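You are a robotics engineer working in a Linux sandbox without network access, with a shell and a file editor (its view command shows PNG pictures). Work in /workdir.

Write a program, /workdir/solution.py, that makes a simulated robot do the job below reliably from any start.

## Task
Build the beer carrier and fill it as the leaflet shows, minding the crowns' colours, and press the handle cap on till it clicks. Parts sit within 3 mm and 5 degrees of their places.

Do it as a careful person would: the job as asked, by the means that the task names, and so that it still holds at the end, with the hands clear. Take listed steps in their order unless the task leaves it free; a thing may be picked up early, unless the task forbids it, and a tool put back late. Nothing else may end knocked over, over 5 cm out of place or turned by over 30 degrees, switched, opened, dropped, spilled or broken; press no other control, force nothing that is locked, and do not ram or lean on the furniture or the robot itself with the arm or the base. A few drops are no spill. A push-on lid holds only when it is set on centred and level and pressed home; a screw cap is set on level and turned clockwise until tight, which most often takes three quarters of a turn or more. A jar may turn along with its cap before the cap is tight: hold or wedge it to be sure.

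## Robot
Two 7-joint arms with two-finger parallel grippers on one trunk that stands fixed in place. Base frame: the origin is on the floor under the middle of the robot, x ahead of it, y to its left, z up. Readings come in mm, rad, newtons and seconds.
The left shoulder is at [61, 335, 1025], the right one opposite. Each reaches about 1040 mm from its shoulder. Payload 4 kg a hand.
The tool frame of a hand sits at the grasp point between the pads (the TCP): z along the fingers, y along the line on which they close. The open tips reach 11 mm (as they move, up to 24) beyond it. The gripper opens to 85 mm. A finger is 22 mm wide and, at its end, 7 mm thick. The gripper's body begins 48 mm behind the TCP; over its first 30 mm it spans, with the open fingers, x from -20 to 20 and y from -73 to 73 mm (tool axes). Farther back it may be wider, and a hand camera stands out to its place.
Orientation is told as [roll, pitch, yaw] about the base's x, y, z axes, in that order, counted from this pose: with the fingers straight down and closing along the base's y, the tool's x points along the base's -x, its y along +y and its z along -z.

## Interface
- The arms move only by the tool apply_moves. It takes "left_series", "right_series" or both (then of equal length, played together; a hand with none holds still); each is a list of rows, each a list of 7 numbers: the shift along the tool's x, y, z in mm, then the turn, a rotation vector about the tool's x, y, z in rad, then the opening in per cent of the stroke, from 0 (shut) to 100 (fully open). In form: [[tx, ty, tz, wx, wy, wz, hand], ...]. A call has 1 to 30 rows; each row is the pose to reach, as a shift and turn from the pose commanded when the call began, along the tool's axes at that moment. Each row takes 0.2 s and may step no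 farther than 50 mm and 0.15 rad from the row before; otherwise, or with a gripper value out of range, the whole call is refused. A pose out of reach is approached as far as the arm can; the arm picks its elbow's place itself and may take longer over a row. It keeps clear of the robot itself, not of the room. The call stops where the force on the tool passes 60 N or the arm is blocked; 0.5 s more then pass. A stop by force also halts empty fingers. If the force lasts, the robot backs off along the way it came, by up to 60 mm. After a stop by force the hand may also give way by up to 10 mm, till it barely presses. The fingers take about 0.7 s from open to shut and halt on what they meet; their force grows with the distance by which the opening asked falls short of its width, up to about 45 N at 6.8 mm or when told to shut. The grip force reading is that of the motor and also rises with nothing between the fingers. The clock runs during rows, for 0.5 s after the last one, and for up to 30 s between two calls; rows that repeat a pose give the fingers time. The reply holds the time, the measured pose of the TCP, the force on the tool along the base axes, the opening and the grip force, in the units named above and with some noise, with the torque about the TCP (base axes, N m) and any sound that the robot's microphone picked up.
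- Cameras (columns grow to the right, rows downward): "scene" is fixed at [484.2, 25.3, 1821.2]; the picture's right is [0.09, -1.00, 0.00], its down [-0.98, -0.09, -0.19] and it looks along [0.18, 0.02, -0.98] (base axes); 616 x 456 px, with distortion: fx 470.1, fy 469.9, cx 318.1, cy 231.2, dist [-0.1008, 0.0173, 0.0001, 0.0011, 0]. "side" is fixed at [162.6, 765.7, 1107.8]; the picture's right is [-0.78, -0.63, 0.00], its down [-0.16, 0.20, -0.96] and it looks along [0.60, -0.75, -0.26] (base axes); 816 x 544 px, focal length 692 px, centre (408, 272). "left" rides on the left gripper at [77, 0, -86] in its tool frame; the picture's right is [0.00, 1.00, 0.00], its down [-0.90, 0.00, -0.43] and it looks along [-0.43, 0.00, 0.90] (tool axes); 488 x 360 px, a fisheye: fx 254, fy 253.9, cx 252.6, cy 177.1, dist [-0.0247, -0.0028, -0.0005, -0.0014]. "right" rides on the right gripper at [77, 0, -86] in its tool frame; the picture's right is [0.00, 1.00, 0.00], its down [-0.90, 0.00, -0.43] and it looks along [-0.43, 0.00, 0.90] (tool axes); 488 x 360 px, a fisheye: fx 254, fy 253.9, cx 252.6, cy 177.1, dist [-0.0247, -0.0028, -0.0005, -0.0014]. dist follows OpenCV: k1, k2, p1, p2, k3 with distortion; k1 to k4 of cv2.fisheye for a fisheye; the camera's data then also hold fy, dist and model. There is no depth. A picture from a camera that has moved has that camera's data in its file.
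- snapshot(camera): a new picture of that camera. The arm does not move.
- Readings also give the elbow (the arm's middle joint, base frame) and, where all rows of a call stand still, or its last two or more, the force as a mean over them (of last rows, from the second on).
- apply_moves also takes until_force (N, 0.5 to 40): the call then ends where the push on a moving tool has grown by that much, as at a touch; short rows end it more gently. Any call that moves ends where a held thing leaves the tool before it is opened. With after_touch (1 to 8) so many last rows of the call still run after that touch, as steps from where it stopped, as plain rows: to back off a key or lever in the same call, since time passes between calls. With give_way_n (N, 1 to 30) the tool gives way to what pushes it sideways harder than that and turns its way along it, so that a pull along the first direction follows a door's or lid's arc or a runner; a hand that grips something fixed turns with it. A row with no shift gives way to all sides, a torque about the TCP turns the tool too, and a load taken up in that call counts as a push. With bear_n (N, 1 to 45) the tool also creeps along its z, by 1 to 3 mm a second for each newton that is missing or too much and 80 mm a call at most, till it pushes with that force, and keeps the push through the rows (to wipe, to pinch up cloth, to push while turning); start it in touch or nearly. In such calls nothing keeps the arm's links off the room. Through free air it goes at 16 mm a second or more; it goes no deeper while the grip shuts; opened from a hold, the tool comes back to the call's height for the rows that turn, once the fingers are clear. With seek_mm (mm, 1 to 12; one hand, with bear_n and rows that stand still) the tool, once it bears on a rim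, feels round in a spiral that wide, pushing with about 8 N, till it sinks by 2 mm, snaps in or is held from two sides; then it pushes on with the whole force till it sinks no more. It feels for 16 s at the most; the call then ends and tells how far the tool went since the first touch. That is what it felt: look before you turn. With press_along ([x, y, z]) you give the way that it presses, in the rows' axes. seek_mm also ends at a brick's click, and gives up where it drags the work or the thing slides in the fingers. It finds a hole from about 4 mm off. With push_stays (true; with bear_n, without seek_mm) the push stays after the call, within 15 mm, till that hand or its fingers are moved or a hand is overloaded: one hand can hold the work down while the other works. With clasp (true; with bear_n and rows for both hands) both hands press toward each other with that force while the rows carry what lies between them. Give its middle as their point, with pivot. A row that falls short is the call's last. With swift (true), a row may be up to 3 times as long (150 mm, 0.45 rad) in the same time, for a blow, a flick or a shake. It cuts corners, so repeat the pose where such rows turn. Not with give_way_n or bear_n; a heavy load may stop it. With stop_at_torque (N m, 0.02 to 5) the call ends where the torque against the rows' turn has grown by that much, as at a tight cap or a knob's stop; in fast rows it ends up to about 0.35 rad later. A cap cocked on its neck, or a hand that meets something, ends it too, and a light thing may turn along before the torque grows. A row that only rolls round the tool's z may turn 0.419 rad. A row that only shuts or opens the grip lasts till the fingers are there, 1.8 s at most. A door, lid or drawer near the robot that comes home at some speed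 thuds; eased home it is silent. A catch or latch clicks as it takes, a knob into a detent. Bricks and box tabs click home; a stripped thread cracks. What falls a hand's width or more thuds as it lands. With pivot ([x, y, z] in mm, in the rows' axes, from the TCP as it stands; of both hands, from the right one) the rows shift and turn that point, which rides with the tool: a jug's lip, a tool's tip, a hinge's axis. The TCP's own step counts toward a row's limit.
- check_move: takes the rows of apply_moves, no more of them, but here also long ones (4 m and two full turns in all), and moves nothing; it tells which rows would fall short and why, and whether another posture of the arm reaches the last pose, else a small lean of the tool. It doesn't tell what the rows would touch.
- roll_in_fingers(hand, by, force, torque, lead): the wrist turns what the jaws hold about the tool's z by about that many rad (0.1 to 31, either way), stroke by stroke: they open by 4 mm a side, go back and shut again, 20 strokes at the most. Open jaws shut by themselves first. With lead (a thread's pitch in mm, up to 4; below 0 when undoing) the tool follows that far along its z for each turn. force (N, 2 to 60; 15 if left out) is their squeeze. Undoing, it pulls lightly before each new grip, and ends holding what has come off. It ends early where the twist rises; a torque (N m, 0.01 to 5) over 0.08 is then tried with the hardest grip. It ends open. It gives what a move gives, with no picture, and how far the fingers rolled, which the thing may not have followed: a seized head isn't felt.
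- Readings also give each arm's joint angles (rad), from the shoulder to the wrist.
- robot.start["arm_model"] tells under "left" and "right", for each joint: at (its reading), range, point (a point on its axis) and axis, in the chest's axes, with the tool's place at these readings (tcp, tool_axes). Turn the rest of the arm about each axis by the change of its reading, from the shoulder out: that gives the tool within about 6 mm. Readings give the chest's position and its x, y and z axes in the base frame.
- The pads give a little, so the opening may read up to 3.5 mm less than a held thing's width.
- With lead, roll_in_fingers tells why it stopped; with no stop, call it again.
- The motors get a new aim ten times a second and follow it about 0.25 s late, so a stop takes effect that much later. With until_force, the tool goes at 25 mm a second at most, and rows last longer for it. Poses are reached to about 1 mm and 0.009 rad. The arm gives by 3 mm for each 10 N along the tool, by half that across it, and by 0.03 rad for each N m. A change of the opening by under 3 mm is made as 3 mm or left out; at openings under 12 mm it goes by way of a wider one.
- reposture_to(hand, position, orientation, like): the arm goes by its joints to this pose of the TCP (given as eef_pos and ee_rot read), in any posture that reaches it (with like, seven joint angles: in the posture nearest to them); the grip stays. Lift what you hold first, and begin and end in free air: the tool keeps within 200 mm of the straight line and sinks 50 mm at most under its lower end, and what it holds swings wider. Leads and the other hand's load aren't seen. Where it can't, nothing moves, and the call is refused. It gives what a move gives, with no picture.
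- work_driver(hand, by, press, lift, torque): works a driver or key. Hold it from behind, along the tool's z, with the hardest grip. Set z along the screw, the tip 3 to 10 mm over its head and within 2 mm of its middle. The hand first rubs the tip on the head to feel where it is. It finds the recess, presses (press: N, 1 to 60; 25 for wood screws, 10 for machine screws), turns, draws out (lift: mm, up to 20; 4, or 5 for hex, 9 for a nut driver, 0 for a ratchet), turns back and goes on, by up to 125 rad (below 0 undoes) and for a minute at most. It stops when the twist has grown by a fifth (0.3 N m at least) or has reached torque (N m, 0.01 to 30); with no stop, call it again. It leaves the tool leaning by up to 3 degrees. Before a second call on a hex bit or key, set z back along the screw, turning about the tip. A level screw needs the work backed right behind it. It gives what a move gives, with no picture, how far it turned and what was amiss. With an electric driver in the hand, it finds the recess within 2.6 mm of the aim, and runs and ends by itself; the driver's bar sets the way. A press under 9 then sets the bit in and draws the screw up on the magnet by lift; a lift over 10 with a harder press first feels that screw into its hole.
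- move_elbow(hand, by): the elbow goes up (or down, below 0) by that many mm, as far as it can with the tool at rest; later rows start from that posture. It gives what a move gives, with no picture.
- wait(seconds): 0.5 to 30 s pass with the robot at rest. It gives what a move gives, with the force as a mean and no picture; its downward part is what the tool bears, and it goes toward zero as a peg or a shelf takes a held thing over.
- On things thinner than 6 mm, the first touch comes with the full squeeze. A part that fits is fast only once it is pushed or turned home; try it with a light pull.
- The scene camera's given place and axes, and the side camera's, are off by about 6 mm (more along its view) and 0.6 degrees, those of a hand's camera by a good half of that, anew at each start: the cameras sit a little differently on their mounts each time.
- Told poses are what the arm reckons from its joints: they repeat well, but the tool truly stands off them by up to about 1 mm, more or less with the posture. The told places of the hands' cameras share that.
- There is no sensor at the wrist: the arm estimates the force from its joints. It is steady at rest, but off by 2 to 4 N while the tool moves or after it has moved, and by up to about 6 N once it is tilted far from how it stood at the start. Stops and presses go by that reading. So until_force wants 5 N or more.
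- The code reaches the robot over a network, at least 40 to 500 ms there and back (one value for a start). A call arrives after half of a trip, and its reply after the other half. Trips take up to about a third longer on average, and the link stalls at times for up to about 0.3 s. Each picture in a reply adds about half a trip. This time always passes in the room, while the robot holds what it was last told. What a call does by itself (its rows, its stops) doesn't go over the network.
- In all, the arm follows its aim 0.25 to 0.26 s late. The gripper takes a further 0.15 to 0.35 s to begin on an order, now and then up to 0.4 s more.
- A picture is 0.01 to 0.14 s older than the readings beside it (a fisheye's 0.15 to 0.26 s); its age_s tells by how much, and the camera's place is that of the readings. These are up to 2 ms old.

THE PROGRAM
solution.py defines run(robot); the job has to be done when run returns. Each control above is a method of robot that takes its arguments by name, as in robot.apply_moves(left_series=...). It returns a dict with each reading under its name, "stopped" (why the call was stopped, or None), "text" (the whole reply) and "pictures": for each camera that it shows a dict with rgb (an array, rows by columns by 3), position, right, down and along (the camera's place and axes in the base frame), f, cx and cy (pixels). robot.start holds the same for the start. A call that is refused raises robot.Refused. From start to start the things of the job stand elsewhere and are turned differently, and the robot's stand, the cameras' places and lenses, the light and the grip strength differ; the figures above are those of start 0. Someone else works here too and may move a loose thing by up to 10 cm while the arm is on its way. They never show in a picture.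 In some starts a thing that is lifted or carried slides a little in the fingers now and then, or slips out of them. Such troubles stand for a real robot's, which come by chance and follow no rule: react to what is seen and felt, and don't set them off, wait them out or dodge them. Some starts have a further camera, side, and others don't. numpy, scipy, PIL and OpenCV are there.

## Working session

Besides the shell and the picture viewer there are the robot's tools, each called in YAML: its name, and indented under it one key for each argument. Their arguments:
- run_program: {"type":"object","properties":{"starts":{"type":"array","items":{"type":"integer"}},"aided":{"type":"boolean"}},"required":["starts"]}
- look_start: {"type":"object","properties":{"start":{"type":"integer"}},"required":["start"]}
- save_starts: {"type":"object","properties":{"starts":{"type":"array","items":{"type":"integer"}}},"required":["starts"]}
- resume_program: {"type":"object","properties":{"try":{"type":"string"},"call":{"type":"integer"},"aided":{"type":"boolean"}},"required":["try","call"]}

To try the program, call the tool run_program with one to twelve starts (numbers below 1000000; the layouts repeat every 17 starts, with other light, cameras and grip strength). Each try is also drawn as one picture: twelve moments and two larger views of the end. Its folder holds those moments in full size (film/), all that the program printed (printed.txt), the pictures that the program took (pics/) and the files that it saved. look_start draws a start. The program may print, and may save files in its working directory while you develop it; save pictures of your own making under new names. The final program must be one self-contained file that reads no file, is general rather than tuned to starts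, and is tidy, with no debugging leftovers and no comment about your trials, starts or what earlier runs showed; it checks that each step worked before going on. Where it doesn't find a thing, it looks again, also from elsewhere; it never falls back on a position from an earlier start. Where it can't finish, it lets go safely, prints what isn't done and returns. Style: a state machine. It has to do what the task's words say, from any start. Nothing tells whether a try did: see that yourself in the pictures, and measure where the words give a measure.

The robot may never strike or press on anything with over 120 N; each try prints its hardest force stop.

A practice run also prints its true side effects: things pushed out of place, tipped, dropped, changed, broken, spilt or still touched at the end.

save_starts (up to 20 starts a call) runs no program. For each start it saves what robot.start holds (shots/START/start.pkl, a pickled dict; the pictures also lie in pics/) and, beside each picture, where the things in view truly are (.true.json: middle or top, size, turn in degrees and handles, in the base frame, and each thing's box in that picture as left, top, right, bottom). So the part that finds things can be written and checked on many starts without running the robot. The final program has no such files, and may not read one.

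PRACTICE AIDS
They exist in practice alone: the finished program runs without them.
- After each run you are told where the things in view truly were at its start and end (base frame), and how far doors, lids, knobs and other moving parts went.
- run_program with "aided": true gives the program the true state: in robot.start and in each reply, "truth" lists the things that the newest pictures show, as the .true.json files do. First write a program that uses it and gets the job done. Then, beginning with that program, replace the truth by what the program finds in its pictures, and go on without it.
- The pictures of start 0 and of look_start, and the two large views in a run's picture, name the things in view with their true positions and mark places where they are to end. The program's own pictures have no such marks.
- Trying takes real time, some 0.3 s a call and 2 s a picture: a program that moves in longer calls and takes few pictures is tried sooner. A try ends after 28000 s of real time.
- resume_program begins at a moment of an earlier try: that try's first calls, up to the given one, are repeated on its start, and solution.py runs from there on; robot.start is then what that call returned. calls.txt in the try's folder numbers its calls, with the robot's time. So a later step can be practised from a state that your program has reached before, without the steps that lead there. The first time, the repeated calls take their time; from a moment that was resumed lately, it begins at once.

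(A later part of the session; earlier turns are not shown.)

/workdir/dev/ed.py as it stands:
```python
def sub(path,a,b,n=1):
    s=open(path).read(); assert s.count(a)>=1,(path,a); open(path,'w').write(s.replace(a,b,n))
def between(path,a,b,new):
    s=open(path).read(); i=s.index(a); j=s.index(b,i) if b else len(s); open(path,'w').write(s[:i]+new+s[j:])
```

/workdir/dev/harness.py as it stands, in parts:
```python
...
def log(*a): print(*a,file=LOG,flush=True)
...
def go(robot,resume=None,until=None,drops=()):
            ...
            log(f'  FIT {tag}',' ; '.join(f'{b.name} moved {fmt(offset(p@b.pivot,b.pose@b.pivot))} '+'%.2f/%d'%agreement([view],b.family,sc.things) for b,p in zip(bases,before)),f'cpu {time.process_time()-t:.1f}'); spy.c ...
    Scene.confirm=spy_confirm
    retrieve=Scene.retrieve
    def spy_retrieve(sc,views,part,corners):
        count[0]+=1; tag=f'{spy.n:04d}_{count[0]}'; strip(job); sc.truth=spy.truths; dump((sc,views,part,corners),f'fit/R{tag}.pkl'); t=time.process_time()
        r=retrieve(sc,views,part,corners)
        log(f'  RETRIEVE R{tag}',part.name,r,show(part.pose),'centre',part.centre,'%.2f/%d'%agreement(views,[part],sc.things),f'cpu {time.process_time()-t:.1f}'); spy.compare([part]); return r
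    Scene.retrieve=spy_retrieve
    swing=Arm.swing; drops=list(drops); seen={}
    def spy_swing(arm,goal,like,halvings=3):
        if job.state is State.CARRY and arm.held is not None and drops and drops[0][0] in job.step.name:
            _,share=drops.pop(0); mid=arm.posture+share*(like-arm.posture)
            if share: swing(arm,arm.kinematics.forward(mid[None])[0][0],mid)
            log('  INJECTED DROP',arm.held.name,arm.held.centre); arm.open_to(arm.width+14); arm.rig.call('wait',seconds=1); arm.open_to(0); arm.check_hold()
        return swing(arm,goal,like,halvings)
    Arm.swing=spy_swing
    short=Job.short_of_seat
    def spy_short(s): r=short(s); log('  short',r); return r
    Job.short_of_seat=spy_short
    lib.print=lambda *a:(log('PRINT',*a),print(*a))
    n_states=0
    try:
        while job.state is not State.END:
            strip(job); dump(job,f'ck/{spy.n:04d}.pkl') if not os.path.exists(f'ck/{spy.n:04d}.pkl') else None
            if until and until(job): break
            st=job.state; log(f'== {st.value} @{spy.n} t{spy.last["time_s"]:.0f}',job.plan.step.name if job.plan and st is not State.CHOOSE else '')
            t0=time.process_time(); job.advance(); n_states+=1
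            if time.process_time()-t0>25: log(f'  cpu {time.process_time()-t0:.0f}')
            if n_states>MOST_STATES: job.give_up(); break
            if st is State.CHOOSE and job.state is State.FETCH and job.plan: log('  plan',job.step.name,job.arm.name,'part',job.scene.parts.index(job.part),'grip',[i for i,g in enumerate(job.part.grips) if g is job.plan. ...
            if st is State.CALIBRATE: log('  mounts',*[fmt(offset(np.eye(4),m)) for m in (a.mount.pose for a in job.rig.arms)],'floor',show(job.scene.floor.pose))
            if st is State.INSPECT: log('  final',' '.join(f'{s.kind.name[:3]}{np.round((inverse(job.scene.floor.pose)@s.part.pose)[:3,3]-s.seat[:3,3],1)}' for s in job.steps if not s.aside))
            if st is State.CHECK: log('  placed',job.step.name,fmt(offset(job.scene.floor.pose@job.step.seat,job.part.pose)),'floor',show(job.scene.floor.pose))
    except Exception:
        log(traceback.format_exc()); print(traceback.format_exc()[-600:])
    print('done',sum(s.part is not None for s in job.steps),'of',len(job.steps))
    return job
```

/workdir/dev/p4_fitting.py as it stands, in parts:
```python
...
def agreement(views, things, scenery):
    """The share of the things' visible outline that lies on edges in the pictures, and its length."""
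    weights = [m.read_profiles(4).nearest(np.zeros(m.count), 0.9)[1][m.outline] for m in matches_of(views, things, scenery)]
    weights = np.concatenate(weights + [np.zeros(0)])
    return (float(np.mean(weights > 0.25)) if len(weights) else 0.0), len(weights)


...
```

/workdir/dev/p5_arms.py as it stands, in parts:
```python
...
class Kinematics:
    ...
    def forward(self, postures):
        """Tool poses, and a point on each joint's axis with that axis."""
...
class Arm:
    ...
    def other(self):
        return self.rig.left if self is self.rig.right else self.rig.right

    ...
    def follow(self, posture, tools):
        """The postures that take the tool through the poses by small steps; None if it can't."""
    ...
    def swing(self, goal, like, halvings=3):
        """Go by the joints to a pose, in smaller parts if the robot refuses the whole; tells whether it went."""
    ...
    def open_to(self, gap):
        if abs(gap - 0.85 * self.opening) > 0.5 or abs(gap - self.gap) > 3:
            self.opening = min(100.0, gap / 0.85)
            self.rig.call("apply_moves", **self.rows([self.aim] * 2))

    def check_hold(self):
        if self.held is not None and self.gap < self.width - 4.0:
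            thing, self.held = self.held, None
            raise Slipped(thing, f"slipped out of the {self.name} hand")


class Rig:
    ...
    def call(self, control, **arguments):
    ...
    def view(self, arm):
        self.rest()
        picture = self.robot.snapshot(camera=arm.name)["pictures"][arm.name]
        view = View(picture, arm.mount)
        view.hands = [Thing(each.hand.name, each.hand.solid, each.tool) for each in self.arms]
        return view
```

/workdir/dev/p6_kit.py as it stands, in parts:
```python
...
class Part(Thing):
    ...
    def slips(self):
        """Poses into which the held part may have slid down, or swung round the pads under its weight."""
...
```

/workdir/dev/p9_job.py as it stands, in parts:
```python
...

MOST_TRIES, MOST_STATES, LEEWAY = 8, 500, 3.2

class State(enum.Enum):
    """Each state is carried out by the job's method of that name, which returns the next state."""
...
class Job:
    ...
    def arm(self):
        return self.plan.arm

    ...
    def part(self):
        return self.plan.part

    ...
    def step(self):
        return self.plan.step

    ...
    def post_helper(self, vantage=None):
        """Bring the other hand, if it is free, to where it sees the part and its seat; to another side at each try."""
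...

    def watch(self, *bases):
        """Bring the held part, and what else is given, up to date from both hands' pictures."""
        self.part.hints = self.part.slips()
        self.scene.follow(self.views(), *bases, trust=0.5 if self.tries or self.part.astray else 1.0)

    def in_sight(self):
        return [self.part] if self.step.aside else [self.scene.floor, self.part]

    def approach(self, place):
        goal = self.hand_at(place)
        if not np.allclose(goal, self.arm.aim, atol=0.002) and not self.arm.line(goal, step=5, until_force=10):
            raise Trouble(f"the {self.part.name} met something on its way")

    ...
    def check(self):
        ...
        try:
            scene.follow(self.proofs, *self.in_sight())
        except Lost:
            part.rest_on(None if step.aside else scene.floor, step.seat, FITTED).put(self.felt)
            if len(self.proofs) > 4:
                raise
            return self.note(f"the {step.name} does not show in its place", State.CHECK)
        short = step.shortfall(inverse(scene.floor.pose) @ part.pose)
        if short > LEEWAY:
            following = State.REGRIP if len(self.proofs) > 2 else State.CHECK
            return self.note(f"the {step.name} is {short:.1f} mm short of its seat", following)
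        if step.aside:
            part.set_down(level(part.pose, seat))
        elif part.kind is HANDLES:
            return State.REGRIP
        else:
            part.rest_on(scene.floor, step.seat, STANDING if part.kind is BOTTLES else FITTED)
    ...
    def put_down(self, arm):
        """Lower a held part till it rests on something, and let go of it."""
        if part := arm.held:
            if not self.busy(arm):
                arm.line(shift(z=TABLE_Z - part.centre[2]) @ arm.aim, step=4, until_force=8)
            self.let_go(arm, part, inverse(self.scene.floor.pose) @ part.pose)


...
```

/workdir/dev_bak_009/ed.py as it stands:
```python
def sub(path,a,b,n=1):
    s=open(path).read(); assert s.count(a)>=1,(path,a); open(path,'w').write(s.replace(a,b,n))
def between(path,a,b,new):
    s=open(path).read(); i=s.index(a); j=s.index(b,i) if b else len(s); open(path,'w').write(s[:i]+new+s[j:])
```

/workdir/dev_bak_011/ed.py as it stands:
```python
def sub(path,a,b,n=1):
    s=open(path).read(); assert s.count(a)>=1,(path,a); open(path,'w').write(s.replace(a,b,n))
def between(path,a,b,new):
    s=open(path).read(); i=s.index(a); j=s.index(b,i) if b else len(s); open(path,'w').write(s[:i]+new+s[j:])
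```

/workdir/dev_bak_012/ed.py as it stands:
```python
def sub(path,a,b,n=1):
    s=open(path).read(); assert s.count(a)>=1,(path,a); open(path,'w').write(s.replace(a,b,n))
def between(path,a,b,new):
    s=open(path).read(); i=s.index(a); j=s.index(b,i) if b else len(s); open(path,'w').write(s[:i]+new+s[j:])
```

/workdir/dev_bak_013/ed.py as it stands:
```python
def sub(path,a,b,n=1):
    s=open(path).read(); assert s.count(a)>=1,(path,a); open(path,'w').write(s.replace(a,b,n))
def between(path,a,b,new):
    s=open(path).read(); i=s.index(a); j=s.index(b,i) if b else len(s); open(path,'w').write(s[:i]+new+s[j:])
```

View /workdir/v/a.png

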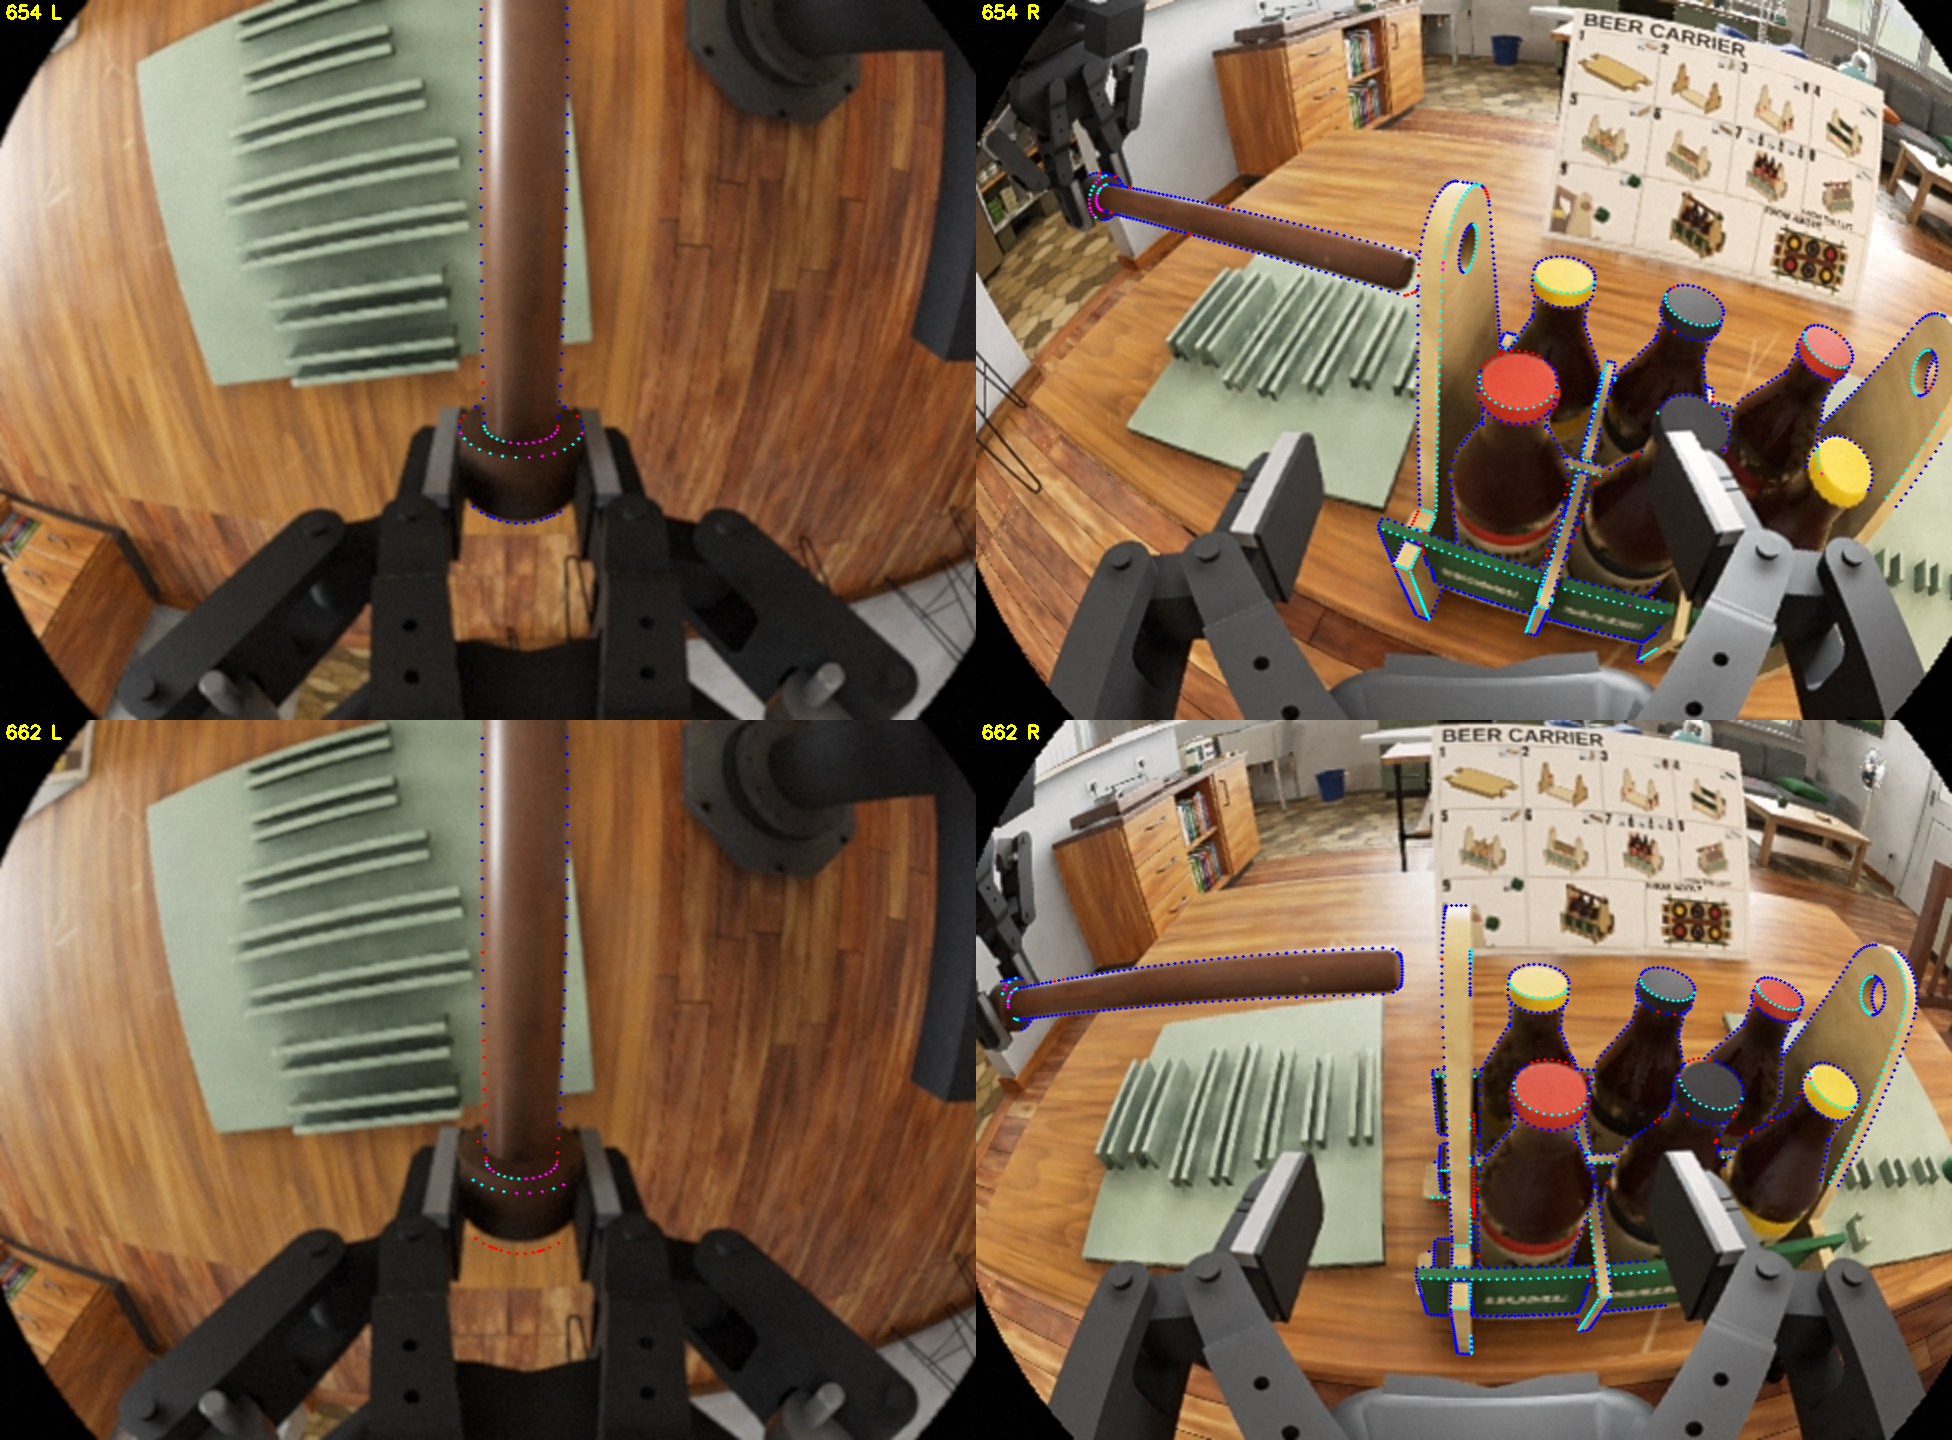

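```bash
cd /workdir/dev; python - <<'E'
from ed import *
between('p9_job.py','    def watch(self, *bases):','    def in_sight','''    def watch(self, *bases):
        """Bring the held part, and what else is given, up to date from both hands' pictures.

        If the part's own hand does not see the carrier, the other hand also looks from above."""
        views, floor = self.views(), self.scene.floor
        if floor in bases and self.arm.other.held is None and agreement(views[:1], floor.family, self.scene.things)[1] < 40:
            self.post_helper((*self.step.vantage[:3], 25))
            views.append(self.rig.view(self.arm.other))
        self.part.hints = self.part.slips()
        self.scene.follow(views, *bases, trust=0.5 if self.tries or self.part.astray else 1.0)

''')
sub('p9_job.py','if short > LEEWAY:','if short > (BOTTLE_LEEWAY if part.kind is BOTTLES else LEEWAY):')
sub('p9_job.py','MOST_TRIES, MOST_STATES, LEEWAY = 8, 500, 3.2','MOST_TRIES, MOST_STATES = 8, 500\nLEEWAY, BOTTLE_LEEWAY = 3.2, 8.0')
E
grep -h "FIT" ../runs/013_start2*/log.txt | grep "floor moved" | awk '{for(i=1;i<=NF;i++) if($i ~ /^[01]\.[0-9]+\/[0-9]+$/){split($i,a,"/"); if(a[2]<120) print $0; break}}' | cut -c1-190
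```

```text
  FIT 0191_27 floor moved [-1.9 0.0 -0.8 | -0.0 0.1 0.2] 0.91/102 0.83/302 ; peg moved [0.1 -0.0 -2.3 | 0.0 1.8 0.0] 0.71/28 0.80/5 cpu 1.3
  FIT 0609_79 floor moved [-0.7 -0.9 -0.4 | 0.0 0.0 -0.1] 0.00/0 0.94/895 ; handle moved [-7.0 -0.1 0.8 | 0.0 -0.1 -0.0] 0.66/62 0.99/152 cpu 3.6
  FIT 0202_29 floor moved [-1.2 0.3 -2.0 | 0.0 0.0 0.3] 0.96/110 0.83/309 ; peg moved [-0.9 -0.6 -0.7 | 0.6 1.1 -0.1] 0.96/27 0.50/4 cpu 1.2
  FIT 0210_30 floor moved [0.7 -0.4 -0.2 | 0.0 -0.0 -0.0] 0.90/116 0.85/314 ; peg moved [0.8 -0.9 -0.5 | 0.5 0.2 0.7] 0.91/32 1.00/21 cpu 1.1
  FIT 0255_35 floor moved [0.8 -0.1 1.0 | -0.0 -0.0 -0.4] 0.92/119 0.87/296 ; peg moved [0.3 0.6 -1.6 | -0.5 0.7 0.1] 0.81/27 1.00/4 cpu 1.5
  FIT 0263_36 floor moved [-0.1 -0.4 -0.1 | -0.1 -0.0 0.0] 0.90/109 0.85/304 ; peg moved [-0.4 0.3 0.3 | -0.4 -0.6 -0.1] 0.92/36 1.00/29 cpu 1.3
  FIT 0654_85 floor moved [1.3 -0.9 -0.9 | 0.0 -0.1 -0.0] 0.00/0 0.94/896 ; handle moved [0.8 0.3 -0.6 | -0.0 -5.0 -0.1] 0.93/73 0.90/143 cpu 2.5
  FIT 0662_86 floor moved [-2.3 0.8 0.2 | 0.0 0.0 0.1] 0.00/0 0.92/953 ; handle moved [-5.7 0.2 2.1 | 0.0 0.2 -0.0] 0.60/68 0.99/150 cpu 3.8
  FIT 0695_90 floor moved [1.6 -4.6 -0.1 | -0.0 0.0 -0.0] 0.00/0 0.96/893 ; handle moved [-2.0 0.4 1.5 | -0.1 -1.4 -0.1] 0.97/68 0.99/155 cpu 2.4
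```

```bash
cd /workdir/runs; grep -H "handle moved" 01[0-3]*/log.txt | sed 's/\/log.txt: *FIT//' | cut -c1-180; awk '/== align.*handle$/,0' 013_start21/log.txt | grep -v TRUTH | cut -c1-190 | head -60
```

```text
012_start26 0605_80 floor moved [-2.6 -3.0 -0.7 | 0.1 -0.0 -0.2] 0.00/0 0.94/840 ; handle moved [0.0 -0.1 -0.4 | 0.1 -0.3 0.6] 0.92/61 0.96/145 cpu 2.3
012_start26 0612_81 floor moved [1.0 1.4 -0.2 | 0.0 0.1 0.2] 0.79/301 0.94/841 ; handle moved [-0.3 -0.0 0.4 | 0.0 -0.1 -0.0] 0.93/55 0.89/132 cpu 5.4
012_start28 0584_80 floor moved [-0.8 -1.3 -0.0 | 0.1 0.0 -0.0] 0.00/0 0.93/863 ; handle moved [-2.1 0.0 -0.0 | 0.0 -0.0 0.2] 1.00/59 0.98/144 cpu 2.3
012_start28 0591_81 floor moved [0.4 1.6 -0.5 | 0.0 0.0 0.3] 0.94/325 0.92/873 ; handle moved [-0.7 -0.0 0.5 | -0.0 0.2 0.1] 0.96/51 0.91/132 cpu 3.8
012_start28 0599_82 floor moved [-1.0 -0.3 -0.2 | 0.0 -0.0 -0.1] 0.00/0 0.94/925 ; handle moved [0.2 0.0 -0.3 | 0.0 -0.8 -0.2] 1.00/59 0.97/151 cpu 2.5
012_start28 0606_83 floor moved [0.7 0.1 0.1 | -0.0 0.0 -0.1] 0.92/336 0.94/839 ; handle moved [0.1 0.1 0.2 | -0.0 0.1 -0.0] 1.00/51 0.91/132 cpu 1.1
013_start21 0596_78 mat moved [2.6 -3.1 -0.4 | 0.0 -0.0 -0.1] 0.99/172 ; handle moved [2.1 1.0 0.0 | 0.0 -0.1 -0.2] 0.99/97 cpu 0.1
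013_start21 0609_79 floor moved [-0.7 -0.9 -0.4 | 0.0 0.0 -0.1] 0.00/0 0.94/895 ; handle moved [-7.0 -0.1 0.8 | 0.0 -0.1 -0.0] 0.66/62 0.99/152 cpu 3.6
013_start21 0616_80 floor moved [2.0 -4.9 -0.2 | 0.1 -0.1 0.1] 0.87/416 0.92/842 ; handle moved [7.3 -0.2 -2.0 | 0.1 -1.9 -0.3] 0.86/66 0.98/139 cpu 5.9
013_start24 0642_84 mat moved [1.6 -4.6 1.7 | 0.0 -0.1 0.0] 0.94/174 ; handle moved [5.5 2.7 1.6 | 0.1 -0.6 0.3] 0.89/96 cpu 0.4
013_start24 0654_85 floor moved [1.3 -0.9 -0.9 | 0.0 -0.1 -0.0] 0.00/0 0.94/896 ; handle moved [0.8 0.3 -0.6 | -0.0 -5.0 -0.1] 0.93/73 0.90/143 cpu 2.5
013_start24 0662_86 floor moved [-2.3 0.8 0.2 | 0.0 0.0 0.1] 0.00/0 0.92/953 ; handle moved [-5.7 0.2 2.1 | 0.0 0.2 -0.0] 0.60/68 0.99/150 cpu 3.8
013_start24 0672_87 handle moved [-0.8 0.1 0.8 | -0.0 -0.2 0.2] 0.85/68 0.91/137 cpu 1.7
013_start24 0680_88 handle moved [0.2 -6.3 -0.5 | 0.1 -0.0 -0.3] 0.85/102 0.91/178 cpu 0.6
013_start24 0683_89 handle moved [0.7 -0.5 0.1 | 0.0 0.0 0.6] 0.91/100 cpu 0.2
013_start24 0695_90 floor moved [1.6 -4.6 -0.1 | -0.0 0.0 -0.0] 0.00/0 0.96/893 ; handle moved [-2.0 0.4 1.5 | -0.1 -1.4 -0.1] 0.97/68 0.99/155 cpu 2.4
013_start24 0702_91 floor moved [1.1 2.2 0.5 | 0.0 -0.1 0.0] 0.85/426 0.92/878 ; handle moved [3.1 0.3 -2.8 | -0.1 -1.1 -0.1] 0.90/68 0.88/137 cpu 5.5
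== align @603 t1441 handle
  #604 apply r t1442 [ 370.1 -430.1 1099.6] F [-0.2, -1.1, -0.7] M [0.22, -0.02, 0.08] gap 85.3 rows 2 [0. 0. 0.]  
  #605 repos r t1446 [ 426.3 -174.1 1061.5] F [1.7, -0.2, -1.4] M [0.03, 0.14, 0.26] gap 85.3   
  #606 repos r t1451 [482.4  83.6 964.5] F [2.3, -1.6, -0.9] M [0.2, 0.25, 0.3] gap 85.3   
  FIT 0609_79 floor moved [-0.7 -0.9 -0.4 | 0.0 0.0 -0.1] 0.00/0 0.94/895 ; handle moved [-7.0 -0.1 0.8 | 0.0 -0.1 -0.0] 0.66/62 0.99/152 cpu 3.6
  err floor [ 1.3 -1.5 -0. ]
  #610 apply l t1458 [582.3 384.  973.1] F [1.6, 0.6, 1.1] M [-0.05, 0.1, 0.26] gap 29.6 rows 2 [ 8.   0.2 -0.5] {'until_force': 10} 
== thread @610 t1458 handle
  #611 apply l t1465 [582.2 265.8 971.7] F [1.9, -0.7, -0.4] M [0.23, 0.07, 0.4] gap 29.6 rows 30 [118.2  -0.1   0.2] {'until_force': 9} 
  #612 apply l t1470 [582.3 183.1 972. ] F [2.7, 2.3, 0.2] M [0.0, -0.08, 0.38] gap 29.6 rows 21 [82.8 -0.1  0.1] {'until_force': 9} 
  short [ 0.46 41.93 -0.23]
  #613 repos r t1473 [477.  -33.3 964.6] F [2.0, -1.2, -2.0] M [0.28, 0.31, 0.11] gap 85.3   
  FIT 0616_80 floor moved [2.0 -4.9 -0.2 | 0.1 -0.1 0.1] 0.87/416 0.92/842 ; handle moved [7.3 -0.2 -2.0 | 0.1 -1.9 -0.3] 0.86/66 0.98/139 cpu 5.9
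  err floor [-0.6  3.4  0.2]
  #617 apply l t1482 [582.5 184.4 970. ] F [0.0, 0.1, -0.9] M [0.24, -0.08, 0.27] gap 29.6 rows 1 [-2.1 -1.   1.7]  
  #618 apply l t1486 [582.  143.8 970.3] F [0.1, 1.1, -0.7] M [0.0, -0.11, 0.3] gap 29.6 rows 11 [42.  -0.2  1.4] {'until_force': 9} 
  short [-0.46  0.49  0.07]
== choose @618 t1486 
  plan handle cap right part 18 grip [0] margin 0.5 cost 1.9
== fetch @618 t1486 handle cap
  #619 apply r t1488 [477.1 -33.2 964.7] F [1.9, -1.2, -2.1] M [0.27, 0.28, 0.11] gap 46.3 rows 2 [0. 0. 0.]  
  #620 repos r t1491 [ 453.6 -122.  1050. ] F [2.0, -1.3, -1.8] M [0.18, 0.25, 0.14] gap 46.3   
  #621 repos r t1494 [ 489.  -210.7 1014.3] F [2.2, -0.2, -0.7] M [0.03, 0.49, 0.31] gap 46.3   
  #622 repos r t1499 [ 622.1 -386.9  825.7] F [-0.6, -0.3, -1.8] M [0.05, -0.04, 0.21] gap 46.3   
  FIT 0624_81 mat moved [-2.4 3.9 1.1 | 0.0 0.0 0.0] 0.98/125 ; cap moved [-1.6 4.0 1.2 | 0.0 0.0 0.0] 1.00/48 cpu 0.2
  #625 apply r t1504 [ 619.5 -383.4  776.5] F [0.1, 0.6, 0.7] M [-0.09, -0.24, 0.13] gap 46.3 rows 9 [-0.1 -4.3 48.7] {'until_force': 12} 
  #626 apply r t1506 [ 619.5 -383.4  776.8] F [0.0, 0.5, 1.2] M [-0.07, -0.25, 0.13] gap 29.6 rows 2 [0. 0. 0.]  
  #627 apply r t1509 [ 619.5 -383.3  822. ] F [-0.4, -0.3, -1.9] M [0.24, -0.1, 0.04] gap 29.6 rows 6 [  0.  -0. -45.] {'until_force': 30} 
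== carry @627 t1509 handle cap
  #628 repos r t1513 [ 600.9 -262.8  922. ] F [0.6, -1.2, -1.7] M [0.17, -0.03, 0.02] gap 29.6   
  #629 repos r t1516 [ 580.9 -142.1  962. ] F [3.8, -2.6, -0.6] M [-0.24, -0.06, 0.5] gap 29.6   
== align @629 t1516 handle cap
  FIT 0632_82 floor moved [-1.5 1.3 -0.1 | -0.1 0.2 0.2] 0.91/166 0.85/510 ; cap moved [1.4 -0.2 -0.6 | 0.1 0.4 -0.0] 0.95/20 0.00/0 cpu 3.1
  err floor [0.8 2.  0.2]
  #633 apply r t1522 [ 581.2 -140.   963. ] F [3.1, -2.3, -1.3] M [-0.05, -0.08, 0.43] gap 29.6 rows 1 [-1.4  0.4  2.2] {'until_force': 10} 
== press_cap @633 t1522 handle cap
  #634 apply r t1527 [ 580.6 -112.7  962.8] F [3.0, -2.3, -1.5] M [-0.17, -0.1, 0.37] gap 29.6 rows 18 [ 0.2 -0.  27. ] {'until_force': 8} 
  #635 apply l t1528 [582.1 143.8 970.2] F [1.1, 3.3, 0.0] M [-0.1, 0.05, 0.36] gap 29.6 rows 3 [ 0.9 -0.   0. ]  
  #635 apply r t1528 [ 580.5 -112.1  962.6] F [3.0, -5.4, -2.3] M [-0.16, -0.14, 0.37] gap 29.6 rows 3 [ 0.  -0.   2.5]  
  #636 apply l t1530 [582.4 144.2 970.2] F [0.8, 6.2, 1.3] M [-0.17, 0.15, 0.31] gap 29.6 rows 3 [ 1.5 -0.   0. ]  
  #636 apply r t1530 [ 581.4 -111.2  962.8] F [3.0, -8.1, -2.4] M [-0.25, -0.05, 0.44] gap 29.6 rows 3 [ 0.  -0.   2.5]  
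  #637 apply l t1531 [583.1 144.6 970.4] F [-0.3, 8.9, 1.1] M [-0.16, 0.11, 0.21] gap 29.6 rows 3 [ 1.9 -0.   0.1]  
  #637 apply r t1531 [ 581.4 -110.7  962.8] F [2.9, -10.8, -1.9] M [-0.25, -0.06, 0.51] gap 29.6 rows 3 [ 0.  -0.   2.5]  
  #638 apply l t1532 [583.  144.1 970.3] F [0.0, 12.0, 2.1] M [-0.03, 0.13, 0.23] gap 29.6 rows 3 [ 2.3 -0.   0.1]  
  #638 apply r t1532 [ 581.8 -110.3  962.6] F [1.0, -15.1, -1.8] M [-0.17, -0.06, 0.41] gap 29.6 rows 3 [ 0.  -0.   2.5]  
     | heard: snap
  #639 apply l t1534 [581.7 144.2 970.4] F [1.9, 1.6, -0.8] M [0.14, 0.27, 0.42] gap 29.6 rows 3 [-7.4  0.1 -0.2]  
  #639 apply r t1534 [ 580.7 -110.3  963.2] F [3.6, -4.3, -2.9] M [-0.17, -0.1, 0.41] gap 29.6 rows 3 [-0.1  0.  -7. ]  
== release @639 t1534 handle cap
  #640 apply r t1535 [ 580.5 -109.9  963.5] F [3.6, -3.1, -0.8] M [-0.11, -0.05, 0.43] gap 45.5 rows 2 [0. 0. 0.]  
  #641 apply r t1537 [ 581.  -154.5  962.6] F [3.8, -1.4, -0.5] M [-0.16, 0.09, 0.57] gap 45.5 rows 6 [  0.  -0. -45.]  
== check @641 t1537 handle cap
  FIT 0644_83 floor moved [0.5 1.3 -0.4 | -0.0 -0.0 -0.0] 0.93/167 0.86/519 ; cap moved [-0.3 0.4 -1.3 | -0.1 0.2 -0.0] 0.94/48 0.00/0 cpu 2.6
  err floor [0.3 0.7 0.7]
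  placed handle cap [-0.8 0.8 0.1 | -0.0 0.2 -0.0] floor [580.69  26.26 739.34] rpy [ 0.   -0.01  0.17]
== choose @644 t1539 
== finish @644 t1539 handle cap
  #645 apply l t1544 [581.9 146.6 969.5] F [2.6, -1.0, 1.1] M [0.17, 0.27, 0.29] gap 29.6 rows 3 [-2.3  0.6  0.8] {'until_force': 10} 
  #646 apply l t1545 [581.6 146.5 969.7] F [1.5, -1.8, 1.5] M [0.18, 0.26, 0.17] gap 43.9 rows 2 [0. 0. 0.]  
  #647 apply l t1547 [ 590.3  148.2 1013.8] F [1.3, -0.9, 1.3] M [0.07, 0.08, 0.2] gap 43.9 rows 6 [ -0.  -0. -45.]  
```

```bash
cd /workdir/dev; python - <<'E'
from ed import *
between('harness.py','    swing=Arm.swing; drops','    short=Job.short_of_seat','''    swing=Arm.swing; drops=list(drops.get(int(os.getcwd().split('start')[-1].split('_')[0]),())) if drops else []; swings=[0]; skipping=bool(drops)
    def spy_swing(arm,goal,like,halvings=3):
        due=[d for d in drops if job.plan and job.step.name.startswith(d[0])]
        if job.state is State.CARRY and arm.held is not None and due and halvings==3:
            swings[0]+=1
            if swings[0]>due[0][1]:
                drops.remove(due[0]); share=due[0][2]; swings[0]=0; mid=arm.posture+share*(like-arm.posture)
                if share: swing(arm,arm.kinematics.forward(mid[None])[0][0],mid)
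                log('  INJECTED DROP',arm.held.name,arm.held.centre); arm.open_to(arm.width+14); arm.rig.call('wait',seconds=1); arm.open_to(0); arm.check_hold()
        return swing(arm,goal,like,halvings)
    Arm.swing=spy_swing
''')
sub('harness.py','''            if n_states>MOST_STATES''','''            if job.state is State.GIVE_UP and skipping and job.plan and (step:=next((s for s in job.steps if s.part is None),None)) and step.kind not in(PANELS,HANDLES,CAPS):
                log('  SKIP',step.name); part=job.part
                for arm in job.rig.arms: job.put_down(arm)
                if step.aside: job.steps=[s for s in job.steps if s is not step and s.source is not step]
                else: job.steps.remove(step)
                job.scene.parts.remove(part); job.tries=0; job.proofs=None; job.state=State.CHOOSE
            if n_states>3*MOST_STATES''')
E
cat > ../solution.py <<'E'
import sys; sys.path.insert(0,'/workdir/dev')
import harness
DROPS={30:[('peg for the far',0,.5),('far right peg',0,.3),('near left peg',0,.5),('near side rail',0,.5),('left cross',0,.7),('long divider',0,0),('yellow bottle of the far',0,0),('handle cap',0,.5)],
       31:[('right end panel',0,.6),('near right peg',0,.0),('far side rail',0,0),('right cross',1,.3),('red bottle of the near',0,.5),('handle',0,.3)]}
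def run(robot): harness.go(robot,drops=DROPS)
E
```

```text
(no output)
```

run_program:
  starts: [30,31]
  aided: true

```text
start 30: the program ran to its end; ended at 713 s after 213 calls; force stops 0; side effects: none; picture: runs/014_start30/film.png
truly, at the start (base frame, mm): carrier floor middle [678.0, 24.0, 752.0], turned -95.0 degrees; end panel middle [729.0, 444.0, 872.0], turned 2.0 degrees; end panel middle [730.0, 402.0, 872.0], turned 2.0 degrees; side rail middle [732.0, 360.0, 779.0], turned 2.0 degrees; side rail middle [733.0, 321.0, 779.0], turned 2.0 degrees; long divider middle [735.0, 282.0, 779.0], turned 2.0 degrees; cross divider middle [736.0, 243.0, 779.0], turned 2.0 degrees; cross divider middle [738.0, 204.0, 779.0], turned 2.0 degrees; locking peg middle [639.0, -167.0, 772.0], turned -92.0 degrees; locking peg middle [637.0, -219.0, 772.0], turned -92.0 degrees; locking peg middle [636.0, -271.0, 772.0], turned -92.0 degrees; locking peg middle [634.0, -323.0, 772.0], turned -92.0 degrees; stout beer bottle middle [727.0, -186.0, 834.0], turned -142.0 degrees; pale beer bottle middle [723.0, -275.0, 834.0], turned -117.0 degrees; amber beer bottle middle [720.0, -365.0, 834.0], turned -92.0 degrees; pale beer bottle middle [815.0, -189.0, 834.0], turned -67.0 degrees
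truly, at the end (base frame, mm): carrier floor middle [589.0, -39.0, 752.0], turned -98.0 degrees; end panel middle [516.0, 270.0, 747.0], turned -2.0 degrees; end panel middle [719.0, 303.0, 872.0], turned 0.0 degrees; side rail middle [717.0, 261.0, 779.0], turned 0.0 degrees; side rail middle [717.0, 222.0, 779.0], turned 0.0 degrees; long divider middle [716.0, 184.0, 779.0], turned 0.0 degrees; cross divider middle [717.0, 145.0, 779.0], turned 0.0 degrees; cross divider middle [720.0, 105.0, 779.0], turned 0.0 degrees; locking peg middle [639.0, -168.0, 772.0], turned -92.0 degrees; locking peg middle [609.0, -219.0, 760.0], turned -91.0 degrees; locking peg middle [636.0, -272.0, 772.0], turned -92.0 degrees; locking peg middle [768.0, 48.0, 764.0], turned -76.0 degrees; stout beer bottle middle [727.0, -186.0, 834.0], turned -142.0 degrees; pale beer bottle middle [724.0, -276.0, 834.0], turned -117.0 degrees; amber beer bottle middle [720.0, -366.0, 834.0], turned -92.0 degrees; pale beer bottle middle [815.0, -189.0, 834.0], turned -67.0 degrees
carry: the peg slipped out of the left hand
fetch: the peg is not where it was
choose: there is no way to fit the peg for the far left hole
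choose: there is no way to fit the peg for the far left hole
choose: there is no way to fit the peg for the far left hole
choose: there is no way to fit the peg for the far left hole
choose: there is no way to fit the peg for the far left hole
choose: there is no way to fit the peg for the far left hole
choose: there is no way to fit the peg for the far left hole
choose: there is no way to fit the peg for the far left hole
carry: the left arm was stopped on its way
carry: the end panel slipped out of the left hand
retrieve: the end panel is not in sight
retrieve: the end panel is not in sight
align: the floor is not where it was
set_floor: no tenon of the floor can be gripped
set_floor: no tenon of the floor can be gripped
set_floor: no tenon of the floor can be gripped
set_floor: no tenon of the floor can be gripped
set_floor: no tenon of the floor can be gripped
set_floor: no tenon of the floor can be gripped
set_floor: no tenon of the floor can be gripped
Not done: right end panel, left end panel, far right peg, near right peg, near left peg, far side rail, near side rail, right cross divider, left cross divider, long divider, yellow bottle of the far row, black bottle of the far row, red bottle of the far row, red bottle of the near row, black bottle of the near row, yellow bottle of the near row, handle, handle cap
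done 1 of 19

start 31: the program ran to its end; ended at 2647 s after 1071 calls; force stops 0; side effects: none; picture: runs/014_start31/film.png
truly, at the start (base frame, mm): carrier floor middle [648.0, 17.0, 752.0], turned -86.0 degrees; end panel middle [706.0, 444.0, 872.0], turned -1.0 degrees; end panel middle [705.0, 402.0, 872.0], turned -1.0 degrees; side rail middle [704.0, 360.0, 779.0], turned -1.0 degrees; side rail middle [703.0, 321.0, 779.0], turned -1.0 degrees; long divider middle [702.0, 282.0, 779.0], turned -1.0 degrees; cross divider middle [701.0, 243.0, 779.0], turned -1.0 degrees; cross divider middle [700.0, 204.0, 779.0], turned -1.0 degrees; locking peg middle [638.0, -174.0, 772.0], turned -90.0 degrees; locking peg middle [638.0, -226.0, 772.0], turned -90.0 degrees; locking peg middle [638.0, -278.0, 772.0], turned -90.0 degrees; locking peg middle [638.0, -330.0, 772.0], turned -90.0 degrees; stout beer bottle middle [726.0, -189.0, 834.0], turned -140.0 degrees; pale beer bottle middle [726.0, -279.0, 834.0], turned -115.0 degrees; amber beer bottle middle [726.0, -369.0, 834.0], turned -90.0 degrees; pale beer bottle middle [814.0, -189.0, 834.0], turned -65.0 degrees
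truly, at the end (base frame, mm): carrier floor middle [608.0, 20.0, 752.0], turned -88.0 degrees; end panel middle [604.0, 122.0, 863.0], turned 2.0 degrees; end panel middle [612.0, -82.0, 863.0], turned 2.0 degrees; side rail middle [541.0, 18.0, 810.0], turned -88.0 degrees; side rail middle [675.0, 23.0, 810.0], turned -88.0 degrees; long divider middle [608.0, 20.0, 808.0], turned -88.0 degrees; cross divider middle [607.0, 54.0, 810.0], turned 2.0 degrees; cross divider middle [649.0, 181.0, 770.0], turned -2.0 degrees; locking peg middle [576.0, -95.0, 768.0], turned -88.0 degrees; locking peg middle [641.0, 134.0, 768.0], turned -88.0 degrees; locking peg middle [648.0, -92.0, 768.0], turned -88.0 degrees; locking peg middle [568.0, 132.0, 768.0], turned -88.0 degrees; stout beer bottle middle [642.0, 22.0, 849.0], turned -97.0 degrees; pale beer bottle middle [639.0, 87.0, 849.0], turned -52.0 degrees; amber beer bottle middle [644.0, -45.0, 849.0], turned -49.0 degrees; pale beer bottle middle [577.0, -47.0, 849.0], turned -103.0 degrees
carry: the end panel slipped out of the left hand
check: the right end panel is 10.0 mm short of its seat
check: the right end panel is 10.2 mm short of its seat
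carry: the peg slipped out of the right hand
retrieve: the peg is not in sight
carry: the right arm can't get there
carry: the right arm can't get there
carry: the side rail slipped out of the left hand
carry: the cross divider slipped out of the left hand
fetch: the cross divider slipped out of the right hand
choose: there is no way to fit the right cross divider
choose: there is no way to fit the right cross divider
choose: there is no way to fit the right cross divider
choose: there is no way to fit the right cross divider
choose: there is no way to fit the right cross divider
choose: there is no way to fit the right cross divider
choose: there is no way to fit the right cross divider
choose: there is no way to fit the right cross divider
check: the long divider is 3.8 mm short of its seat
check: the long divider is 3.6 mm short of its seat
check: the long divider is 3.7 mm short of its seat
check: the long divider is 3.4 mm short of its seat
check: the long divider is 3.6 mm short of its seat
check: the long divider is 3.5 mm short of its seat
check: the long divider is 3.9 mm short of its seat
check: the long divider is 3.5 mm short of its seat
carry: the bottle slipped out of the right hand
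carry: the handle slipped out of the left hand
thread: the handle does not go through
carry: the left arm can't get there
thread: the handle does not go through
done 19 of 19
```

```bash
cd /workdir/runs; grep -E "^==|PRINT|INJECT|RETRIEVE|SKIP|plan |placed|^  cpu|^     \||  err" 014_start30/log.txt | awk '/INJECT/{p=1} p' | cut -c1-230 | head -90
```

```text
  INJECTED DROP peg [ 621.79 -218.76  863.41]
     | heard: thud
PRINT carry: the peg slipped out of the left hand
== retrieve @68 t198 peg for the far left hole
  err floor [-0.4 -1.4 -0.9]
  RETRIEVE R0080_18 peg True [ 636.43 -216.85  768.25] rpy [ -1.12  12.88 179.88] centre [ 631.19 -217.3   791.15] 0.73/148 cpu 66.7
  err peg [-23.2  -0.7 -31.2]
  cpu 74
== choose @80 t231 
  plan peg for the far left hole left part 8 grip [5] margin 2.5 cost 0.7
== fetch @80 t231 peg for the far left hole
  err peg [-23.2  -0.7 -31.2]
PRINT fetch: the peg is not where it was
== retrieve @88 t283 peg for the far left hole
  err floor [-0.1 -1.7 -0.4]
  RETRIEVE R0100_23 peg True [ 629.75 -217.52  758.11] rpy [ -8.04 -85.38   5.87] centre [ 606.35 -216.62  759.99] 0.98/98 cpu 18.6
  err peg [ 1.7 -1.4  0. ]
  cpu 26
== choose @100 t316 
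PRINT choose: there is no way to fit the peg for the far left hole
== choose @100 t316 
PRINT choose: there is no way to fit the peg for the far left hole
== choose @100 t316 
PRINT choose: there is no way to fit the peg for the far left hole
== choose @100 t316 
PRINT choose: there is no way to fit the peg for the far left hole
== choose @100 t316 
PRINT choose: there is no way to fit the peg for the far left hole
== choose @100 t316 
PRINT choose: there is no way to fit the peg for the far left hole
== choose @100 t316 
PRINT choose: there is no way to fit the peg for the far left hole
== choose @100 t316 
PRINT choose: there is no way to fit the peg for the far left hole
  SKIP peg for the far left hole
== choose @100 t316 
  plan peg for the near left hole right part 9 grip [5] margin 2.5 cost 1.6
== fetch @100 t316 peg for the near left hole
  err peg [ 2.6 -2.  -0.5]
== carry @108 t365 peg for the near left hole
== align @113 t376 peg for the near left hole
== lower @113 t376 peg for the near left hole
== release @115 t382 peg for the near left hole
== check @117 t385 peg for the near left hole
  err peg [ 1.9 -2.7  0.8]
  placed peg for the near left hole [1.0 2.3 -0.0 | 0.0 -0.0 -1.5] floor [600.57  34.06 739.82] rpy [ 0.02  0.01 -0.3 ]
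== choose @120 t386 
  plan right end panel left part 1 grip [1] margin 2.5 cost 1.1
== fetch @120 t386 right end panel
  err end panel [ -1.4 -41.6  -2.2] ; end panel [-2.4  0.4 -2.2]
== carry @127 t404 right end panel
PRINT carry: the left arm was stopped on its way
== choose @132 t416 
== carry @132 t416 right end panel
     | heard: thud, thud
     | stopped (left hand): the held thing left the tool; the commanded pose is now the measured one
PRINT carry: the end panel slipped out of the left hand
== retrieve @133 t418 right end panel
  err floor [-11.6 -73.1   0.2]
  RETRIEVE R0146_30 end panel False [    0.     0. -3000.] rpy [0. 0. 0.] centre [    0.      0.  -2876.5] 0.00/0 cpu 606.5
PRINT retrieve: the end panel is not in sight
  cpu 616
== retrieve @146 t449 right end panel
  err floor [-11.6 -73.1   0.2]
  RETRIEVE R0159_34 end panel False [    0.     0. -3000.] rpy [0. 0. 0.] centre [    0.      0.  -2876.5] 0.00/0 cpu 605.4
PRINT retrieve: the end panel is not in sight
  cpu 614
== retrieve @159 t510 right end panel
  err floor [-11.6 -73.1   0.2]
  RETRIEVE R0174_38 end panel True [722.19 302.55 750.27] rpy [  -0.17    0.44 -179.82] centre [721.25 302.19 873.76] 0.96/416 cpu 135.5
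  err end panel [-2.2  0.8 -1.8] ; end panel [-205.2  -32.2 -126.8]
  cpu 144
== choose @174 t583 
  plan right end panel left part 1 grip [2] margin 2.5 cost 1.2
== fetch @174 t583 right end panel
  err end panel [-2.5  0.6 -1.9] ; end panel [-205.5  -32.4 -126.9]
== measure @183 t642 right end panel
  err end panel [-2.5 -0.1 -0.7]
== choose @187 t647 
== carry @187 t647 right end panel
== align @190 t658 right end panel
  err end panel [-1.9  0.2 -1.2] ; floor [-12.1 -68.6   0.2]
PRINT align: the floor is not where it was
== search @195 t670 right end panel
== set_floor @198 t679 right end panel
PRINT set_floor: no tenon of the floor can be gripped
== set_floor @200 t688 right end panel
PRINT set_floor: no tenon of the floor can be gripped
== set_floor @201 t689 right end panel
PRINT set_floor: no tenon of the floor can be gripped
```

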